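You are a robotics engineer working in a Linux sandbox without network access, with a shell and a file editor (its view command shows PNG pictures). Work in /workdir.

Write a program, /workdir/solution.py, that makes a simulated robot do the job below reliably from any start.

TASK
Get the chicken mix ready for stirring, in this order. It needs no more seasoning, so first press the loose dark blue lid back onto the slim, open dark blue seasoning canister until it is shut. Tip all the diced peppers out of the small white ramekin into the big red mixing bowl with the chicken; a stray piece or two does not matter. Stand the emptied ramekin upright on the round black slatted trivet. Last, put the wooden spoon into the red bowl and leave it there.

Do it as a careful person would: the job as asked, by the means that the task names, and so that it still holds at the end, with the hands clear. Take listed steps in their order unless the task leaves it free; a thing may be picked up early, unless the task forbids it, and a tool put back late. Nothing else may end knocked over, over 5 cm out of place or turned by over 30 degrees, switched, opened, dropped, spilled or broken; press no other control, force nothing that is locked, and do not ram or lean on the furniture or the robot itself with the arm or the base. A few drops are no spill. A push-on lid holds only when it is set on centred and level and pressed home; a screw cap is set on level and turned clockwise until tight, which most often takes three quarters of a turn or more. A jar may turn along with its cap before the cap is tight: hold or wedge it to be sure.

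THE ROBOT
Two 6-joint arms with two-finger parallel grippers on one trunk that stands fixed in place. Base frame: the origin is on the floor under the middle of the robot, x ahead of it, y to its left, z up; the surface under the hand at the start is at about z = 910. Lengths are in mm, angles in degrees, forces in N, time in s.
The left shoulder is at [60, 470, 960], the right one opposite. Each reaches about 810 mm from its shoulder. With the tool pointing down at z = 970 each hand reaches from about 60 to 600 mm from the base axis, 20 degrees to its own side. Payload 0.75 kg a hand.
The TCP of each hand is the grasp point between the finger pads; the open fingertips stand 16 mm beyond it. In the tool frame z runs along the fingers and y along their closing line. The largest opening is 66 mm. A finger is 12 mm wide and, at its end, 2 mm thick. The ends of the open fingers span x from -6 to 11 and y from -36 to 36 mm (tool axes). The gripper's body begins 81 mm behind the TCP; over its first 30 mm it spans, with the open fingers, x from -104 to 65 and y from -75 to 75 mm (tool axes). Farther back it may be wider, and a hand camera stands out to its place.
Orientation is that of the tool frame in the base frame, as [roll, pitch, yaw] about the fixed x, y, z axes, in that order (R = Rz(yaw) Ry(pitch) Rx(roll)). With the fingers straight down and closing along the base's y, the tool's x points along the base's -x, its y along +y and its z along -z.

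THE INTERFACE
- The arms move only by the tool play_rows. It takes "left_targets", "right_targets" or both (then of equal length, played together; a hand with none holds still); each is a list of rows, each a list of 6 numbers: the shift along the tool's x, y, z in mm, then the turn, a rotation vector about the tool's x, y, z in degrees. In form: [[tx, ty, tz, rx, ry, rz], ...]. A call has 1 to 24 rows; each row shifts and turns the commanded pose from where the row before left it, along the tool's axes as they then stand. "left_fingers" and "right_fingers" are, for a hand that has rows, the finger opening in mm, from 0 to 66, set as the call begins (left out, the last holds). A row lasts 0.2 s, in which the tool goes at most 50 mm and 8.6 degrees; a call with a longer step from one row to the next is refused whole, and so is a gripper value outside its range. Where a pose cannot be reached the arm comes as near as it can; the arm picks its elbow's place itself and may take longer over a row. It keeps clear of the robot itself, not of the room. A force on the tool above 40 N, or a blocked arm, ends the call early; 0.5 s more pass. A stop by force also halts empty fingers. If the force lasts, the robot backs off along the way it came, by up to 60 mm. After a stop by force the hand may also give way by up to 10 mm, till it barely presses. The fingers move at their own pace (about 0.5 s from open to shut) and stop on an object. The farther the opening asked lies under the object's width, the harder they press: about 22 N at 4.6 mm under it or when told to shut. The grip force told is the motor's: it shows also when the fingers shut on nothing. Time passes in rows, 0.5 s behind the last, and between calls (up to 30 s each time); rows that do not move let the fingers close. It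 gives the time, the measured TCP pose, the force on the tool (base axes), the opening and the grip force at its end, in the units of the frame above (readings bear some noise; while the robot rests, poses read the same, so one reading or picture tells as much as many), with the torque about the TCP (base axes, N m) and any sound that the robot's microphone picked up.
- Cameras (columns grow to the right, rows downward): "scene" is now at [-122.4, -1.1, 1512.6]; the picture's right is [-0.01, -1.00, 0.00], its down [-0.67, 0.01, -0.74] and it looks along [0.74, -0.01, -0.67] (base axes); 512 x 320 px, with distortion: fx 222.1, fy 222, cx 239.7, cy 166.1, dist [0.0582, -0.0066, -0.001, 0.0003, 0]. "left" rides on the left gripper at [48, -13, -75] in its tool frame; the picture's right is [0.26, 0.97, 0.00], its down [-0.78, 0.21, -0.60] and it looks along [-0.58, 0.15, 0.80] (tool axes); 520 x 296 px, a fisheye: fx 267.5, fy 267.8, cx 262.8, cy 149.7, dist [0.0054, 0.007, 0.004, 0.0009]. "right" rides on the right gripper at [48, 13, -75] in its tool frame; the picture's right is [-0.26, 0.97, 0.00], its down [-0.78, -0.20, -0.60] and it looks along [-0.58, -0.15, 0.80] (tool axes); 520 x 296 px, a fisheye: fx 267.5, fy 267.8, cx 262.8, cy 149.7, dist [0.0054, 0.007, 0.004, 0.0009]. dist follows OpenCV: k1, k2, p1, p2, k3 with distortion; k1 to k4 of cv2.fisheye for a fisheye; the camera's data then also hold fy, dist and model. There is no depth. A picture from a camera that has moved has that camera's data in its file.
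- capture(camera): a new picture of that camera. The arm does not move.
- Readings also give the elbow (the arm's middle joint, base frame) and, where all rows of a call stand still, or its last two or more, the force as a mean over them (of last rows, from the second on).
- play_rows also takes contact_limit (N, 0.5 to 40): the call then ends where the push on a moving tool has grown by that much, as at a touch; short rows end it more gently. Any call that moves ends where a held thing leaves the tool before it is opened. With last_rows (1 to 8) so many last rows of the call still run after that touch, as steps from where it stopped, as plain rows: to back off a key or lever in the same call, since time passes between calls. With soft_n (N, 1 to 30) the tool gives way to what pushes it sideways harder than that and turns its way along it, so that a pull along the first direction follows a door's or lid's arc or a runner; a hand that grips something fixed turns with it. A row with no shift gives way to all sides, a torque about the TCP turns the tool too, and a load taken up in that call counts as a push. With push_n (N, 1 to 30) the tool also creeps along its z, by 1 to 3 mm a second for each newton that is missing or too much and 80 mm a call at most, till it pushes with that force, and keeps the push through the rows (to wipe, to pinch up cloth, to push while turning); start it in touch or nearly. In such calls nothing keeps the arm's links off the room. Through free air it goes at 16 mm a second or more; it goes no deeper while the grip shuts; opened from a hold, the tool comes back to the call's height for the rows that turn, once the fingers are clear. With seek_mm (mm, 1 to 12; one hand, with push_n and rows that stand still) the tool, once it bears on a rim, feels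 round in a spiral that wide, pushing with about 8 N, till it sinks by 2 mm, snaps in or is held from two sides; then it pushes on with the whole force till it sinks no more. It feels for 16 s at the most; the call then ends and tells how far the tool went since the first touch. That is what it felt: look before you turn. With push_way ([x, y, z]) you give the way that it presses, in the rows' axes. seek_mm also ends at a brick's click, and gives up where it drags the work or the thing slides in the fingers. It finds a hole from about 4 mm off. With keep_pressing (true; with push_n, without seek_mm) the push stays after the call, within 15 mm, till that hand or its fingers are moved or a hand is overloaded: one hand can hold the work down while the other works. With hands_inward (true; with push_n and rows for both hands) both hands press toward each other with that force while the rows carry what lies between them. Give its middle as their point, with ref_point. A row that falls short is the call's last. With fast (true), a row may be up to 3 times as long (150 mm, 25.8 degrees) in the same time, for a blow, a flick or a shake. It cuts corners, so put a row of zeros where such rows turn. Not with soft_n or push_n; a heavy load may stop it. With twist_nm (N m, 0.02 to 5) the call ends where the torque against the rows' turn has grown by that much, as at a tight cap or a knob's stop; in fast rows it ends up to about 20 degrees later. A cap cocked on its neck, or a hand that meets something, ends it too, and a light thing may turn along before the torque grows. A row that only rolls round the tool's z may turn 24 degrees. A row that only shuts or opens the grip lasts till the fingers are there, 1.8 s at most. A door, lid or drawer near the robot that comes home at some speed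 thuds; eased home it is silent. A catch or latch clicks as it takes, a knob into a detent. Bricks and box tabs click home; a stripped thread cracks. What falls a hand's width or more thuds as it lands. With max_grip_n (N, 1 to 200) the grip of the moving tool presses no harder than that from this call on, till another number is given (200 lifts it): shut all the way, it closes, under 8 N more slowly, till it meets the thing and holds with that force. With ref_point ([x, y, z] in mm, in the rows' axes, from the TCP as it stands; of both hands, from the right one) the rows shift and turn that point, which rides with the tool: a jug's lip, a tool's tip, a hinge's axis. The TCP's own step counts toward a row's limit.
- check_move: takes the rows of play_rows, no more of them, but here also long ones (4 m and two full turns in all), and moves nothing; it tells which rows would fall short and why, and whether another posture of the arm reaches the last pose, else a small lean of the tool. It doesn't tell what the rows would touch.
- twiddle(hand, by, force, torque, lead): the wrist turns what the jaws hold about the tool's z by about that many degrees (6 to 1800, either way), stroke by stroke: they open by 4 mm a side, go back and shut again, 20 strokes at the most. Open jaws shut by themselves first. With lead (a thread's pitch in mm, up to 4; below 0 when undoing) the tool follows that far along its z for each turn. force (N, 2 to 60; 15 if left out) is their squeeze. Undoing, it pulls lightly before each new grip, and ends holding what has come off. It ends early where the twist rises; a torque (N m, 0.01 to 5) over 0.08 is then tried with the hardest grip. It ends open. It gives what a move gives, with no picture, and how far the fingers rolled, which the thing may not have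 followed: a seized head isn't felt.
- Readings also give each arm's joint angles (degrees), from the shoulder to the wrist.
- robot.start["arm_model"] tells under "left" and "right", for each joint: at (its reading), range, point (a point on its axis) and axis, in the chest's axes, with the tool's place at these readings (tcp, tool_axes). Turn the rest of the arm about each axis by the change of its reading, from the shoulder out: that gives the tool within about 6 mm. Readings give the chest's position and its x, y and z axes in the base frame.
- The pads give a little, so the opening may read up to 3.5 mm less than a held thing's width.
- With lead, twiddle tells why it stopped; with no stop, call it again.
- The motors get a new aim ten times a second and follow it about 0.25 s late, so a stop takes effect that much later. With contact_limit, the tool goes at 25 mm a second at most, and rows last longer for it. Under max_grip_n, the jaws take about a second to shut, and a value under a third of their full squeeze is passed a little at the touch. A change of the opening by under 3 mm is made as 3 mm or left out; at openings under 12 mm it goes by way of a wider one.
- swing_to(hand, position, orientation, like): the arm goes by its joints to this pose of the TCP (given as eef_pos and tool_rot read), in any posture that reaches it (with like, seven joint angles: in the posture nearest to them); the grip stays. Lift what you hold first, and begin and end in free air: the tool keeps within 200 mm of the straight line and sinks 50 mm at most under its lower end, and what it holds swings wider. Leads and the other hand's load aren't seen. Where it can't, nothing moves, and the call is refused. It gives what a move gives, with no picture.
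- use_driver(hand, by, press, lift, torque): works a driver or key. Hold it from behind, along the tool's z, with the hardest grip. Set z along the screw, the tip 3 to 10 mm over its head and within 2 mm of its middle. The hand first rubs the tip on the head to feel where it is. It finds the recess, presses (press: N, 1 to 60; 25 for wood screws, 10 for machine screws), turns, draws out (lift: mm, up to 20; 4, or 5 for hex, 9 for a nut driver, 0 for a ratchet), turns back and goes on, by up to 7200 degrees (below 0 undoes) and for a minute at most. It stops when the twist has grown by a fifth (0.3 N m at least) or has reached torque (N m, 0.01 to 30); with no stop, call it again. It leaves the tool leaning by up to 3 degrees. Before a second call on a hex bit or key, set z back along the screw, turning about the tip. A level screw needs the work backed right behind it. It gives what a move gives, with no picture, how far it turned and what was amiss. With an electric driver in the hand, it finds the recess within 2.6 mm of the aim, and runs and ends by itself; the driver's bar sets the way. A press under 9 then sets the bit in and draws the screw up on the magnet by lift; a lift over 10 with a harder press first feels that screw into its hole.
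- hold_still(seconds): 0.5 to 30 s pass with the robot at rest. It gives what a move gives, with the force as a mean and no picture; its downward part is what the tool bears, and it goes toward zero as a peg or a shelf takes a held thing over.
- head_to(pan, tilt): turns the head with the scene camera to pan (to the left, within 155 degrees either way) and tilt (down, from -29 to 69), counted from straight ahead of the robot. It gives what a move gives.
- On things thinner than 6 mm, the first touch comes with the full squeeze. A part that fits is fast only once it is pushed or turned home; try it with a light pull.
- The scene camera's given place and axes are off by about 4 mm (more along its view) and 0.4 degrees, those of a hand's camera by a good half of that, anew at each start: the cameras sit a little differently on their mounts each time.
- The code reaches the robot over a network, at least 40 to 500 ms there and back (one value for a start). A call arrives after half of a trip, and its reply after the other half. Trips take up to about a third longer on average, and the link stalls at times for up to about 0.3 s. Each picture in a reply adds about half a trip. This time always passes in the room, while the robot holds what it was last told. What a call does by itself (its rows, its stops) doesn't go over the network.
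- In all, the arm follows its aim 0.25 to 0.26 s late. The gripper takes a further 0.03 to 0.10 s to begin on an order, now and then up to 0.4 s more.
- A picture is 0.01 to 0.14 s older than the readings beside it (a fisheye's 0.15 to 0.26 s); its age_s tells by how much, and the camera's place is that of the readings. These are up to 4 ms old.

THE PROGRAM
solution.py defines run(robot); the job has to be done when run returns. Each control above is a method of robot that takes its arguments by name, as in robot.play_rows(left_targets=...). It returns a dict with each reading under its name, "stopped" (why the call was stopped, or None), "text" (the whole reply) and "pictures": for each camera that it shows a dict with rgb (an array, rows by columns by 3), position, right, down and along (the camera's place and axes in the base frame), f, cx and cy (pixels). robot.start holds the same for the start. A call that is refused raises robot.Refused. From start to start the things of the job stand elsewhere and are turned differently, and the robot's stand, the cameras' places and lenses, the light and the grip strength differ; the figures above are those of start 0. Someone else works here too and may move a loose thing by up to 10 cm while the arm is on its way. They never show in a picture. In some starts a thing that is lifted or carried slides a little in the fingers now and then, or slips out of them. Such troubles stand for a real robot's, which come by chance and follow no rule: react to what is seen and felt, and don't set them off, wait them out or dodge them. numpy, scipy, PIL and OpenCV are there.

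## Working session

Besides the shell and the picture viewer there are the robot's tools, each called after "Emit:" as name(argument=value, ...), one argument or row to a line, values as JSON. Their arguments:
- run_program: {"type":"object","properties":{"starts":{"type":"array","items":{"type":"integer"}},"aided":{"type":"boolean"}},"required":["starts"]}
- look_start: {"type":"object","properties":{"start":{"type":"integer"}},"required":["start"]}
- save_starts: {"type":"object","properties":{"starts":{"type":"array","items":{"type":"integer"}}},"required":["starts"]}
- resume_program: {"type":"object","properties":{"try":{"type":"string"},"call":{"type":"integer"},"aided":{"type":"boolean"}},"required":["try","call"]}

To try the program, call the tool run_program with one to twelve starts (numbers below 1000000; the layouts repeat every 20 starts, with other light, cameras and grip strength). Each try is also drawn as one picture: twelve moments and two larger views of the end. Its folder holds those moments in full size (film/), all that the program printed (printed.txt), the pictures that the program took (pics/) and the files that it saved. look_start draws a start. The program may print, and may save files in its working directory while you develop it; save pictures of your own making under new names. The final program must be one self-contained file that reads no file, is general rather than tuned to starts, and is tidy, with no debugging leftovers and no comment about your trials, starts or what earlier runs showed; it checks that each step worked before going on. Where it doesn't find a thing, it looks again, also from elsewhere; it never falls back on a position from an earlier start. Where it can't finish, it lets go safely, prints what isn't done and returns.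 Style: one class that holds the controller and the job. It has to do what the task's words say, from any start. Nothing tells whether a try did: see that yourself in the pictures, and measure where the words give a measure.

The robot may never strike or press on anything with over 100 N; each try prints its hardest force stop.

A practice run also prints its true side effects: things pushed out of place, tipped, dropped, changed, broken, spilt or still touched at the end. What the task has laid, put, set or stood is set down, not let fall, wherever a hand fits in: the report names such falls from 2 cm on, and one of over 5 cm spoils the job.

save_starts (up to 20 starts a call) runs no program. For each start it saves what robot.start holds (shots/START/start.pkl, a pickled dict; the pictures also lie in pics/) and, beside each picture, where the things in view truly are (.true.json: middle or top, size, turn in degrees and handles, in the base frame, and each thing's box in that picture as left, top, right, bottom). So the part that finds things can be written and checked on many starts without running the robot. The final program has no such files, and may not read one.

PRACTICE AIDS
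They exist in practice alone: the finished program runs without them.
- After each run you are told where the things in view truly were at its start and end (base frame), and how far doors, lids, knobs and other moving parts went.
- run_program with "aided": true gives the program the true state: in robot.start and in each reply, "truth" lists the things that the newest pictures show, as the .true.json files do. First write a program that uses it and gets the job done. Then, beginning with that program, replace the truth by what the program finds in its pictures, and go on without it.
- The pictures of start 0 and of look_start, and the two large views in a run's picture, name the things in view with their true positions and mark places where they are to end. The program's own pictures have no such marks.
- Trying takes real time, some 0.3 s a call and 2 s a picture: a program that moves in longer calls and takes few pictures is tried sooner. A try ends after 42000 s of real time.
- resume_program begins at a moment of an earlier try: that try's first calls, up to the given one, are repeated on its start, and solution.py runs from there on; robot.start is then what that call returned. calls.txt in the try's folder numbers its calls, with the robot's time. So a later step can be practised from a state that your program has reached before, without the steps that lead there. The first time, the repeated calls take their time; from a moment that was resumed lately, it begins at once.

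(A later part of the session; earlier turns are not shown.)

```bash
cd /workdir; ls -R runs/002_start0; cat runs/002_start0/calls.txt; grep -E "^(GO|t:|right_eef|right_tool|right_ft|left_eef|left_tool|\[)" runs/002_start0/printed.txt | cut -c1-120 | head -90
```

```text
runs/002_start0:
calls.txt
film
film.png
log.pkl
pics
printed.txt
solution.py

runs/002_start0/film:
00_0s.png
01_0s.png
02_4s.png
03_4s.png
04_4s.png
05_11s.png
06_11s.png
07_16s.png
08_16s.png
09_16s.png
10_21s.png
11_21s.png

runs/002_start0/pics:
000_left.json
000_left.png
000_right.json
000_right.png
000_scene.json
000_scene.png
002_right.json
002_right.png
004_right.json
004_right.png
005_scene.json
005_scene.png
008_right.json
008_right.png
011_right.json
011_right.png
013_left.json
013_left.png
016_left.json
016_left.png
1 1.7 s play_rows
2 2.0 s capture
3 3.6 s play_rows
4 3.9 s capture
5 4.4 s capture
6 6.4 s play_rows
7 8.2 s play_rows
8 8.6 s capture
9 10.6 s play_rows
10 10.9 s capture
11 13.9 s play_rows
12 14.2 s capture
13 16.4 s play_rows
14 16.7 s capture
15 18.6 s head_to
16 20.4 s hold_still
17 20.7 s check_move
GO right [ 290. -390. 1040.] [180.   0. 180.]
t: 1.7
left_eef_pos: [300.3, 469.6, 1158.1]
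left_tool_rot: [-180.0, -0.4, -179.9]
right_eef_pos: [292.3, -393.0, 1040.6]
right_tool_rot: [-179.8, -0.5, 180.0]
right_ft_force: [8.7, 1.6, 7.3]
[] ['stopped', 'text', 't', 'left_eef_pos', 'left_tool_rot', 'left_ft_force', 'left_torque', 'left_width', 'left_finger_
GO right [ 310. -380.  960.] [180.   0. 180.]
t: 3.6
left_eef_pos: [300.2, 469.6, 1158.1]
left_tool_rot: [-180.0, -0.5, -179.9]
right_eef_pos: [312.2, -380.7, 965.1]
right_tool_rot: [179.9, 0.5, -180.0]
right_ft_force: [2.0, -1.7, 7.7]
[] ['stopped', 'text', 't', 'left_eef_pos', 'left_tool_rot', 'left_ft_force', 'left_torque', 'left_width', 'left_finger_
GO right [ 310. -380. 1100.] [180.   0. 180.]
t: 6.4
left_eef_pos: [300.2, 469.6, 1158.1]
left_tool_rot: [-180.0, -0.5, -179.9]
right_eef_pos: [309.9, -378.9, 1092.0]
right_tool_rot: [-179.4, -1.1, 180.0]
right_ft_force: [-2.5, -1.1, -8.5]
[] ['stopped', 'text', 't', 'left_eef_pos', 'left_tool_rot', 'left_ft_force', 'left_torque', 'left_width', 'left_finger_
GO right [ 370. -280. 1070.] [180.   0. 180.]
t: 8.2
left_eef_pos: [300.1, 469.6, 1158.2]
left_tool_rot: [-180.0, -0.5, -179.9]
right_eef_pos: [365.0, -284.3, 1068.7]
right_tool_rot: [-179.5, -0.5, 180.0]
right_ft_force: [-12.2, -7.7, -9.1]
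[] ['stopped', 'text', 't', 'left_eef_pos', 'left_tool_rot', 'left_ft_force', 'left_torque', 'left_width', 'left_finger_
GO right [ 490. -330. 1080.] [180.   0. 180.]
t: 10.6
left_eef_pos: [300.1, 469.6, 1158.2]
left_tool_rot: [-180.0, -0.5, -179.9]
right_eef_pos: [488.4, -329.3, 1077.8]
right_tool_rot: [-179.7, -0.3, 179.9]
right_ft_force: [-21.7, -6.4, -12.1]
[] ['stopped', 'text', 't', 'left_eef_pos', 'left_tool_rot', 'left_ft_force', 'left_torque', 'left_width', 'left_finger_
GO left [ 320.  200. 1040.] [180.   0. 180.]
t: 13.9
left_eef_pos: [319.2, 203.5, 1037.8]
left_tool_rot: [179.4, -0.2, 180.0]
right_eef_pos: [490.4, -329.4, 1077.7]
right_tool_rot: [-179.7, -0.2, 179.9]
right_ft_force: [-18.4, -6.0, -9.5]
[] ['stopped', 'text', 't', 'left_eef_pos', 'left_tool_rot', 'left_ft_force', 'left_torque', 'left_width', 'left_finger_
GO left [ 320.  360. 1040.] [180.   0. 180.]
t: 16.4
left_eef_pos: [324.3, 356.6, 1038.4]
left_tool_rot: [179.5, -0.4, 179.9]
right_eef_pos: [490.7, -329.4, 1077.9]
right_tool_rot: [-179.7, -0.2, 179.9]
right_ft_force: [-14.6, -4.5, -7.0]
[] ['stopped', 'text', 't', 'left_eef_pos', 'left_tool_rot', 'left_ft_force', 'left_torque', 'left_width', 'left_finger_
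t: 18.6
left_eef_pos: [323.6, 358.1, 1037.7]
left_tool_rot: [179.5, -0.6, -180.0]
right_eef_pos: [490.9, -329.5, 1078.0]
right_tool_rot: [-179.7, -0.2, 179.9]
right_ft_force: [-13.7, -4.3, -6.1]
t: 20.4
left_eef_pos: [323.4, 358.2, 1037.6]
left_tool_rot: [179.5, -0.6, -180.0]
right_eef_pos: [491.0, -329.7, 1078.1]
right_tool_rot: [-179.7, -0.2, 179.9]
right_ft_force: [-10.6, -3.0, -4.1]
```

View /workdir/runs/002_start0/film.png

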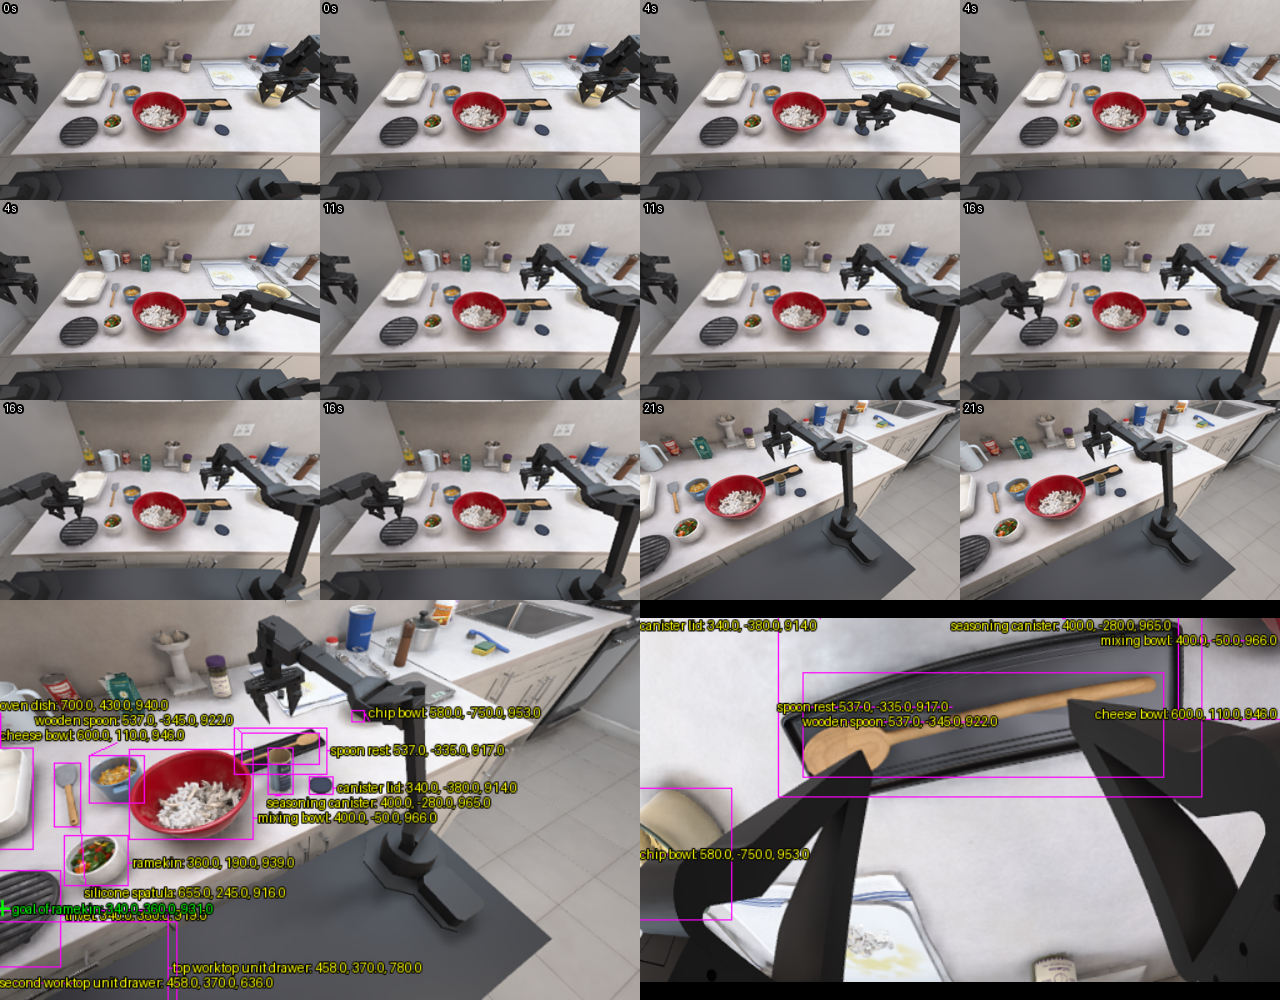

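```bash
cd /workdir; cat > dev/mont.py <<'EOF'
import sys,cv2,numpy as np,os
def mont(files,out,scale=2,cols=2,labels=None):
    ims=[]
    for k,f in enumerate(files):
        im=cv2.imread(f) if isinstance(f,str) else f
        im=cv2.resize(im,None,fx=scale,fy=scale,interpolation=cv2.INTER_CUBIC)
        lab = labels[k] if labels else (f.replace('runs/','').replace('/pics','') if isinstance(f,str) else str(k))
        cv2.putText(im,lab,(5,16),0,0.5,(0,255,255),1)
        ims.append(im)
    H=max(i.shape[0] for i in ims);W=max(i.shape[1] for i in ims)
    rows=(len(ims)+cols-1)//cols
    M=np.zeros((rows*H,cols*W,3),np.uint8)
    for k,im in enumerate(ims):
        r,c=divmod(k,cols);M[r*H:r*H+im.shape[0],c*W:c*W+im.shape[1]]=im
    cv2.imwrite(out,M)
if __name__=='__main__':
    mont(sys.argv[3:],'dev/m.png',float(sys.argv[1]),int(sys.argv[2]))
EOF
P=runs/002_start0/pics; python3 dev/mont.py 1.8 2 $P/002_right.png $P/004_right.png $P/008_right.png $P/013_left.png $P/016_left.png $P/005_scene.png
```

```text
(no output)
```

View /workdir/dev/m.png

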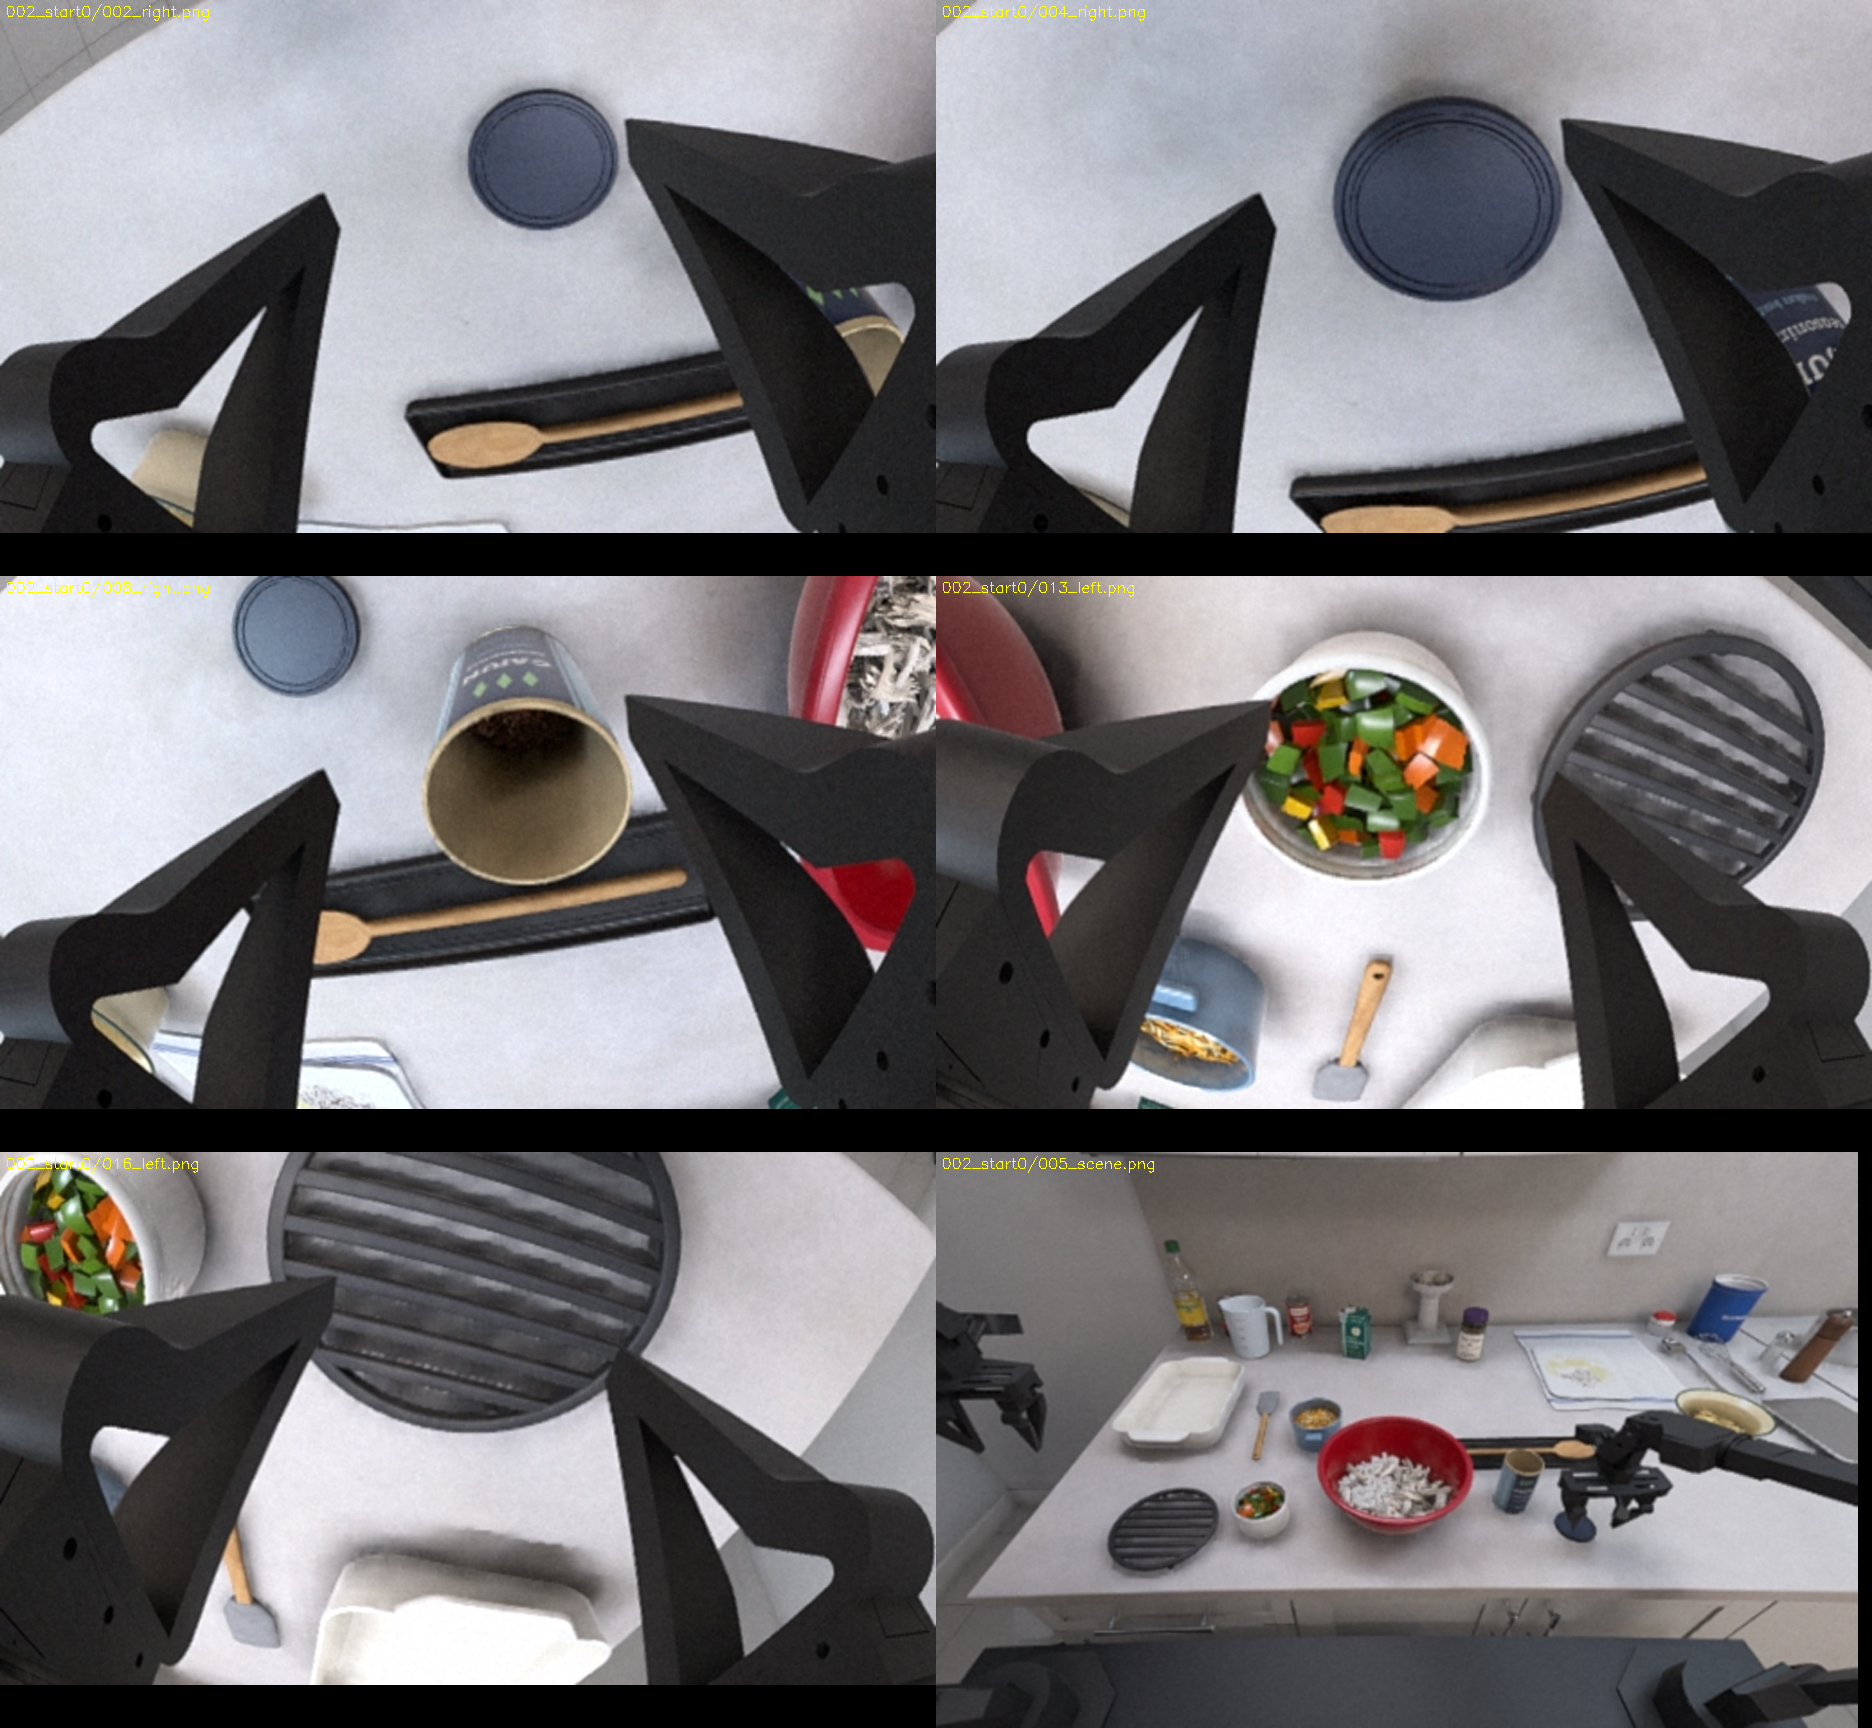

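```bash
cd /workdir; cat > dev/geo.py <<'EOF'
import numpy as np, cv2, json, pickle
from scipy.spatial.transform import Rotation as Rot
class Cam:
    def __init__(s,p):
        s.p=np.array(p['position'],float)
        M=np.array([p['right'],p['down'],p['along']],float).T
        u,_,vt=np.linalg.svd(M); s.R=u@vt
        s.fx=p['f'];s.fy=p.get('fy',p['f']);s.cx=p['cx'];s.cy=p['cy'];s.dist=np.array(p['dist'],float);s.fish=p['model']=='fisheye'
        s.rgb=p.get('rgb')
    def pix(s,Q):
        Q=np.asarray(Q,float)
        if s.fish:
            r=np.hypot(Q[...,0],Q[...,1])+1e-12; th=np.arctan2(r,Q[...,2]); k=s.dist; t2=th*th
            d=th*(1+t2*(k[0]+t2*(k[1]+t2*(k[2]+t2*k[3]))))/r
            return np.stack([s.cx+s.fx*Q[...,0]*d,s.cy+s.fy*Q[...,1]*d],-1)
        x=Q[...,0]/Q[...,2];y=Q[...,1]/Q[...,2];r2=x*x+y*y;k1,k2,p1,p2,k3=s.dist
        g=1+r2*(k1+r2*(k2+r2*k3))
        return np.stack([s.cx+s.fx*(x*g+2*p1*x*y+p2*(r2+2*x*x)),s.cy+s.fy*(y*g+p1*(r2+2*y*y)+2*p2*x*y)],-1)
    def proj(s,P): return s.pix((np.asarray(P,float)-s.p)@s.R)
    def rays_c(s,uv):
        uv=np.asarray(uv,float); x=(uv[...,0]-s.cx)/s.fx;y=(uv[...,1]-s.cy)/s.fy
        if s.fish:
            d=np.hypot(x,y)+1e-12; th=d.copy();k=s.dist
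            for _ in range(8):
                t2=th*th; th=d/(1+t2*(k[0]+t2*(k[1]+t2*(k[2]+t2*k[3]))))
            return np.stack([np.sin(th)*x/d,np.sin(th)*y/d,np.cos(th)],-1)
        k1,k2,p1,p2,k3=s.dist;a=x.copy();b=y.copy()
        for _ in range(12):
            r2=a*a+b*b;g=1+r2*(k1+r2*(k2+r2*k3))
            a,b=(x-2*p1*a*b-p2*(r2+2*a*a))/g,(y-p1*(r2+2*b*b)-2*p2*a*b)/g
        v=np.stack([a,b,np.ones_like(a)],-1);return v/np.linalg.norm(v,axis=-1,keepdims=True)
    def rays(s,uv): return s.rays_c(uv)@s.R.T
    def hit(s,uv,z):
        d=s.rays(uv);return s.p+d*((z-s.p[2])/d[...,2])[...,None]
def load(png):
    p=json.load(open(png[:-4]+'.json'));p['rgb']=cv2.imread(png)[:,:,::-1].copy();return Cam(p)
def circ(c,r,n=90):
    a=np.linspace(0,2*np.pi,n,endpoint=False);return np.array(c,float)+r*np.stack([np.cos(a),np.sin(a),0*a],-1)
def draw(im,uv,sc,col=(0,255,0)):
    for u,v in uv:
        if abs(u)<3000 and abs(v)<3000: cv2.circle(im,(int(round((u+.5)*sc-.5)),int(round((v+.5)*sc-.5))),1,col,-1)
def Rm(rpy): return Rot.from_euler('xyz',rpy,degrees=True).as_matrix()
CIRC0=[((400,-280,1020),32.5),((400,-280,910),32.5),((340,-380,917),35),((360,190,968),48.5),((400,-50,1022),137.5),((340,360,928),88)]
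EOF
cat > dev/t1.py <<'EOF'
from geo import *; from mont import mont
P='../runs/002_start0/pics/'
ims=[]
for f in ['002_right','004_right','008_right','013_left','016_left','005_scene']:
    c=load(P+f+'.png'); im=cv2.resize(c.rgb[:,:,::-1],None,fx=1.5,fy=1.5,interpolation=cv2.INTER_CUBIC)
    for cc,r in CIRC0: draw(im,c.proj(circ(cc,r)),1.5)
    ims.append(im)
mont(ims,'m.png',1,2)
EOF
cd dev; python3 t1.py
```

```text
(no output)
```

View /workdir/dev/m.png

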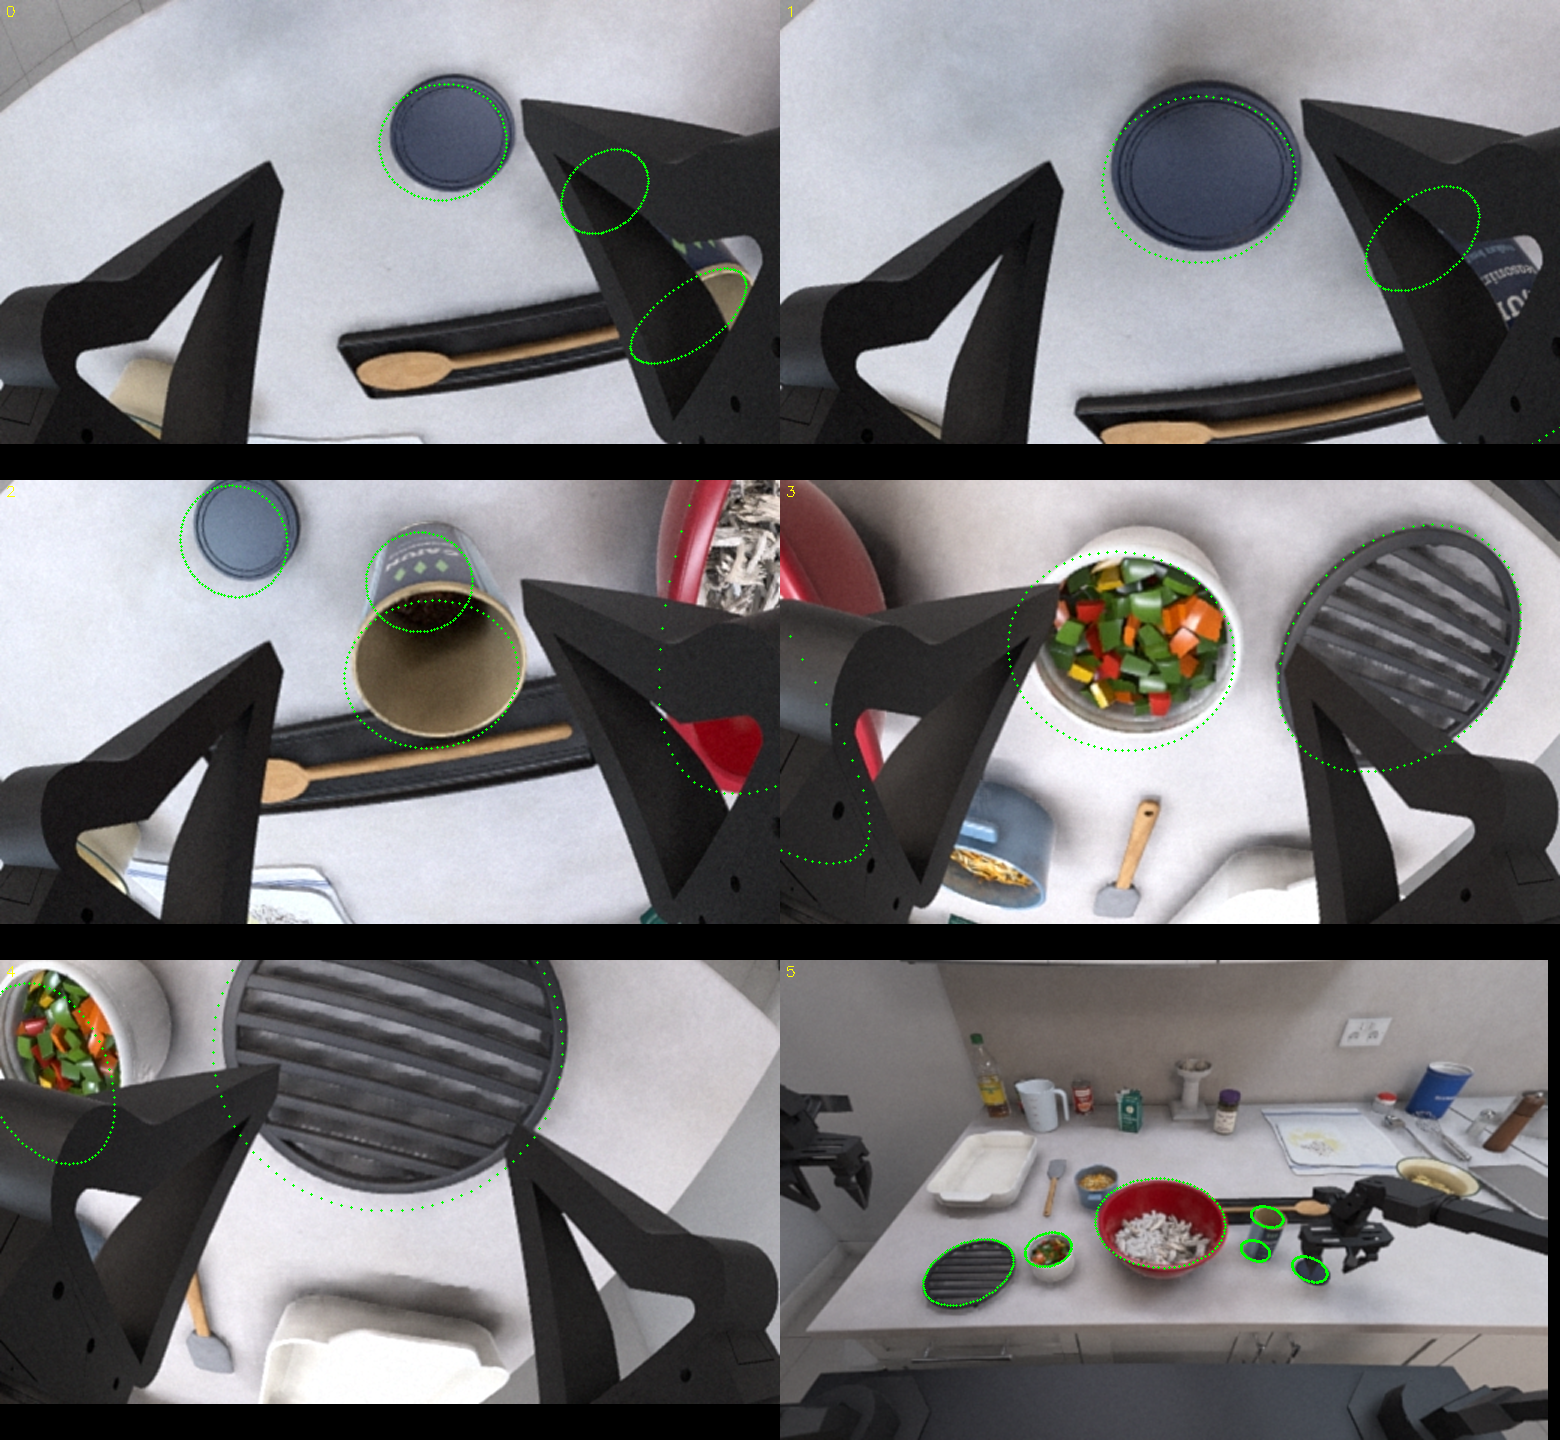

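```bash
cd /workdir/dev; python3 -c "
import pickle,numpy as np,cv2
from mont import mont
ims=[pickle.load(open(f'../shots/{i}/start.pkl','rb'))['pictures']['scene']['rgb'][:,:,::-1].copy() for i in range(4,20)]
mont(ims,'m.png',0.9,4,[str(i) for i in range(4,20)])
ims=[pickle.load(open(f'../shots/{i}/start.pkl','rb'))['pictures']['right']['rgb'][:,:,::-1].copy() for i in range(4,20)]
mont(ims,'m1.png',0.8,4,[str(i) for i in range(4,20)])
for i in range(20):
    s=pickle.load(open(f'../shots/{i}/start.pkl','rb'))
    print(i,[(c,p['f'],p['cx'],p['cy'],p['rgb'].shape[:2]) for c,p in s['pictures'].items()])
"
```

```text
0 [('scene', 222.1, 239.7, 166.1, (320, 512)), ('right', 267.5, 262.8, 149.7, (296, 520)), ('left', 267.5, 262.8, 149.7, (296, 520))]
1 [('scene', 218.5, 239.7, 166.1, (320, 512)), ('right', 267.5, 262.8, 149.7, (296, 520)), ('left', 267.5, 262.8, 149.7, (296, 520))]
2 [('scene', 202.2, 239.7, 166.1, (320, 512)), ('right', 267.5, 262.8, 149.7, (296, 520)), ('left', 267.5, 262.8, 149.7, (296, 520))]
3 [('scene', 200.4, 239.7, 166.1, (320, 512)), ('right', 267.5, 262.8, 149.7, (296, 520)), ('left', 267.5, 262.8, 149.7, (296, 520))]
4 [('scene', 245.0, 239.7, 166.1, (320, 512)), ('right', 267.5, 262.8, 149.7, (296, 520)), ('left', 267.5, 262.8, 149.7, (296, 520))]
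5 [('scene', 204.3, 239.7, 166.1, (320, 512)), ('right', 267.5, 262.8, 149.7, (296, 520)), ('left', 267.5, 262.8, 149.7, (296, 520))]
6 [('scene', 269.5, 239.7, 166.1, (320, 512)), ('right', 267.5, 262.8, 149.7, (296, 520)), ('left', 267.5, 262.8, 149.7, (296, 520))]
7 [('scene', 267.2, 239.7, 166.1, (320, 512)), ('right', 267.5, 262.8, 149.7, (296, 520)), ('left', 267.5, 262.8, 149.7, (296, 520))]
8 [('scene', 216.6, 239.7, 166.1, (320, 512)), ('right', 267.5, 262.8, 149.7, (296, 520)), ('left', 267.5, 262.8, 149.7, (296, 520))]
9 [('scene', 202.2, 239.7, 166.1, (320, 512)), ('right', 267.5, 262.8, 149.7, (296, 520)), ('left', 267.5, 262.8, 149.7, (296, 520))]
10 [('scene', 208.6, 239.7, 166.1, (320, 512)), ('right', 267.5, 262.8, 149.7, (296, 520)), ('left', 267.5, 262.8, 149.7, (296, 520))]
11 [('scene', 241.2, 239.7, 166.1, (320, 512)), ('right', 267.5, 262.8, 149.7, (296, 520)), ('left', 267.5, 262.8, 149.7, (296, 520))]
12 [('scene', 191.8, 239.7, 166.1, (320, 512)), ('right', 267.5, 262.8, 149.7, (296, 520)), ('left', 267.5, 262.8, 149.7, (296, 520))]
13 [('scene', 207.2, 239.7, 166.1, (320, 512)), ('right', 267.5, 262.8, 149.7, (296, 520)), ('left', 267.5, 262.8, 149.7, (296, 520))]
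14 [('scene', 259.3, 239.7, 166.1, (320, 512)), ('right', 267.5, 262.8, 149.7, (296, 520)), ('left', 267.5, 262.8, 149.7, (296, 520))]
15 [('scene', 207.4, 239.7, 166.1, (320, 512)), ('right', 267.5, 262.8, 149.7, (296, 520)), ('left', 267.5, 262.8, 149.7, (296, 520))]
16 [('scene', 231.0, 239.7, 166.1, (320, 512)), ('right', 267.5, 262.8, 149.7, (296, 520)), ('left', 267.5, 262.8, 149.7, (296, 520))]
17 [('scene', 262.0, 239.7, 166.1, (320, 512)), ('right', 267.5, 262.8, 149.7, (296, 520)), ('left', 267.5, 262.8, 149.7, (296, 520))]
18 [('scene', 267.8, 239.7, 166.1, (320, 512)), ('right', 267.5, 262.8, 149.7, (296, 520)), ('left', 267.5, 262.8, 149.7, (296, 520))]
19 [('scene', 200.4, 239.7, 166.1, (320, 512)), ('right', 267.5, 262.8, 149.7, (296, 520)), ('left', 267.5, 262.8, 149.7, (296, 520))]
```

View /workdir/dev/m.png

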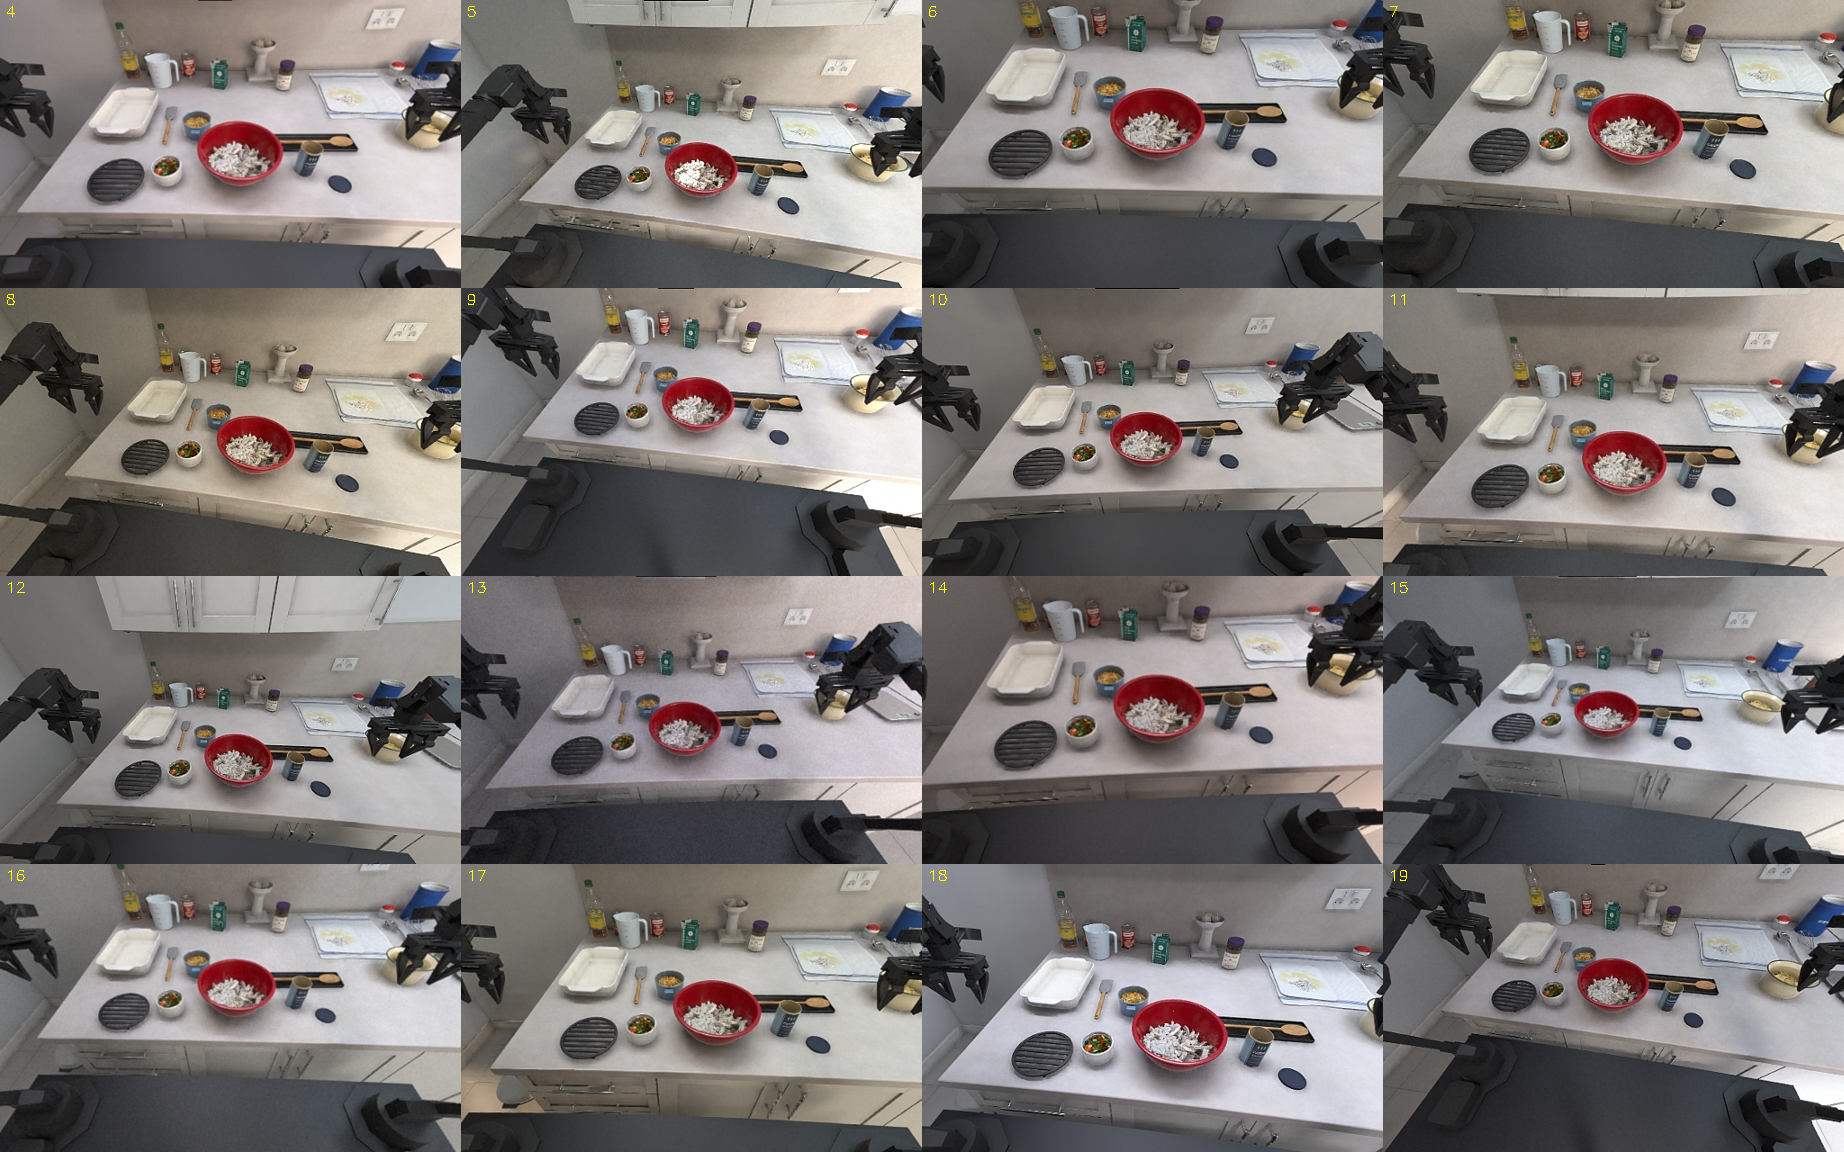

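View /workdir/dev/m1.png

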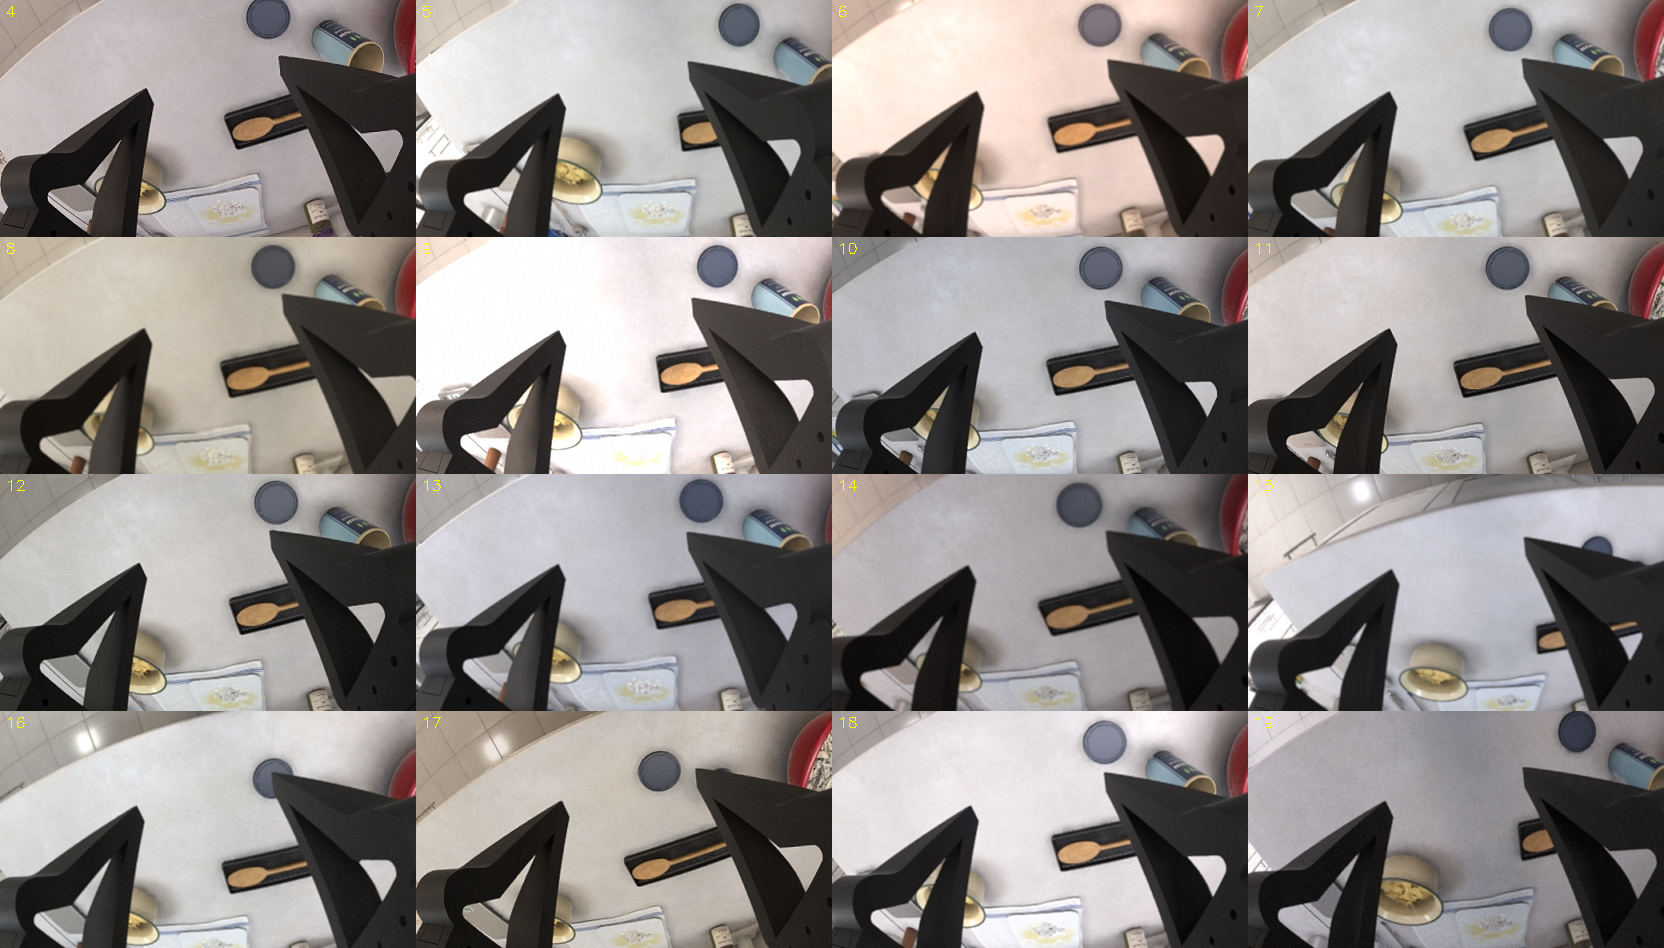

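```bash
cd /workdir; cat > dev/base.py <<'EOF'
import numpy as np, pickle
from scipy.spatial.transform import Rotation as Rot
np.set_printoptions(precision=1,suppress=True,linewidth=200)
def Rm(rpy): return Rot.from_euler('xyz',rpy,degrees=True).as_matrix()
def down(yaw=0,lean=0):
    return Rot.from_euler('z',yaw,degrees=True).as_matrix()@Rot.from_euler('y',lean,degrees=True).as_matrix()@np.diag([-1.,1,-1])
class B:
    def __init__(s,robot):
        s.robot=robot; st=robot.start; s.r=st; s.log=[]
        s.cmd={h:(np.array(st[h+'_eef_pos']),Rm(st[h+'_tool_rot'])) for h in ('left','right')}
    def go(s,h,p,R,fingers=None,step=30,still=0,**kw):
        p0,R0 = s.cmd[h]; p=np.array(p,float)
        rv = Rot.from_matrix(R0.T@R).as_rotvec(degrees=True)
        n = int(max(1,np.ceil(np.linalg.norm(p-p0)/step),np.ceil(np.linalg.norm(rv)/6)))
        rows=[]; Rc=R0
        for i in range(n):
            rows.append(list(Rc.T@((p-p0)/n))+list(rv/n))
            Rc = Rc@Rot.from_rotvec(rv/n,degrees=True).as_matrix()
        rows+=[[0]*6]*still
        kw[h+'_targets']=[[float(v) for v in r] for r in rows]
        if fingers is not None: kw[h+'_fingers']=fingers
        r=s.r=s.robot.play_rows(**kw)
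        s.cmd[h]=(p,R); r['cmd']=(h,p,R); s.log.append(r)
        return r
    def cap(s,c):
        r=s.robot.capture(camera=c); r['state']={k:v for k,v in s.r.items() if k!='pictures'}; s.log.append(r); return r
    def save(s): pickle.dump((s.robot.start,s.log),open('log.pkl','wb'))
EOF
cat dev/base.py > solution.py; cat >> solution.py <<'EOF'
def run(robot):
    b=B(robot); h='right'
    p=np.array([380.,-480,1000]); R=down()
    b.go(h,p,R)
    for w in (66,40,20,0):
        b.go(h,p,R,fingers=w,still=3); b.cap(h)
    for ax in range(3):
        for d in [1]*6+[-1]*12+[1]*12:
            p=p+2*d*np.eye(3)[ax]; b.go(h,p,R)
        for k in range(4):
            r=robot.hold_still(seconds=2); r['cmd']=(h,p,R); b.log.append(r)
    for ax in range(3):
        for d in [1]*3+[-1]*6+[1]*3:
            R=Rot.from_rotvec(0.7*d*np.eye(3)[ax],degrees=True).as_matrix()@R; b.go(h,p,R)
    b.go(h,[300,-470,1200],down(),fingers=66)
    b.go(h,[150,-150,1330],down(90,-90),fingers=66)
    robot.head_to(pan=-25,tilt=30); b.cap('scene')
    b.go(h,[100,-100,1380],down(90,-90)@Rm([0,0,90]),fingers=66); b.cap('scene')
    b.save()
EOF
```

```text
(no output)
```

Emit:
run_program(
  starts=[4],
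)

```text
start 4: the program ran to its end; ended at 187 s after 153 calls; force stops 0; side effects: none; picture: runs/003_start4/film.png
truly, at the start (base frame, mm): seasoning canister middle [400.0, -280.0, 965.0], turned -90.0 degrees; ramekin middle [360.0, 190.0, 939.0], turned -90.0 degrees; mixing bowl middle [400.0, -50.0, 966.0], turned -90.0 degrees; trivet middle [340.0, 360.0, 919.0], turned -90.0 degrees; wooden spoon middle [537.0, -345.0, 922.0], turned -89.0 degrees; canister lid middle [340.0, -380.0, 914.0], turned -90.0 degrees; spoon rest middle [537.0, -335.0, 917.0], turned -89.0 degrees; top worktop unit drawer middle [458.0, 370.0, 780.0], slid to 0.0 (shut 0.0, open 475.0)
truly, at the end (base frame, mm): seasoning canister middle [400.0, -280.0, 965.0], turned -90.0 degrees; ramekin middle [360.0, 190.0, 939.0], turned -90.0 degrees; mixing bowl middle [400.0, -50.0, 966.0], turned -90.0 degrees; trivet middle [340.0, 360.0, 919.0], turned -90.0 degrees; wooden spoon middle [537.0, -345.0, 922.0], turned -89.0 degrees; top worktop unit drawer middle [458.0, 370.0, 780.0], slid to 0.0 (shut 0.0, open 475.0)
truly, parts that move: top worktop unit drawer slides from 0 (shut) to 475 (open) mm: 0 at the start, 0 to 0 on the way, 0 at the end
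```

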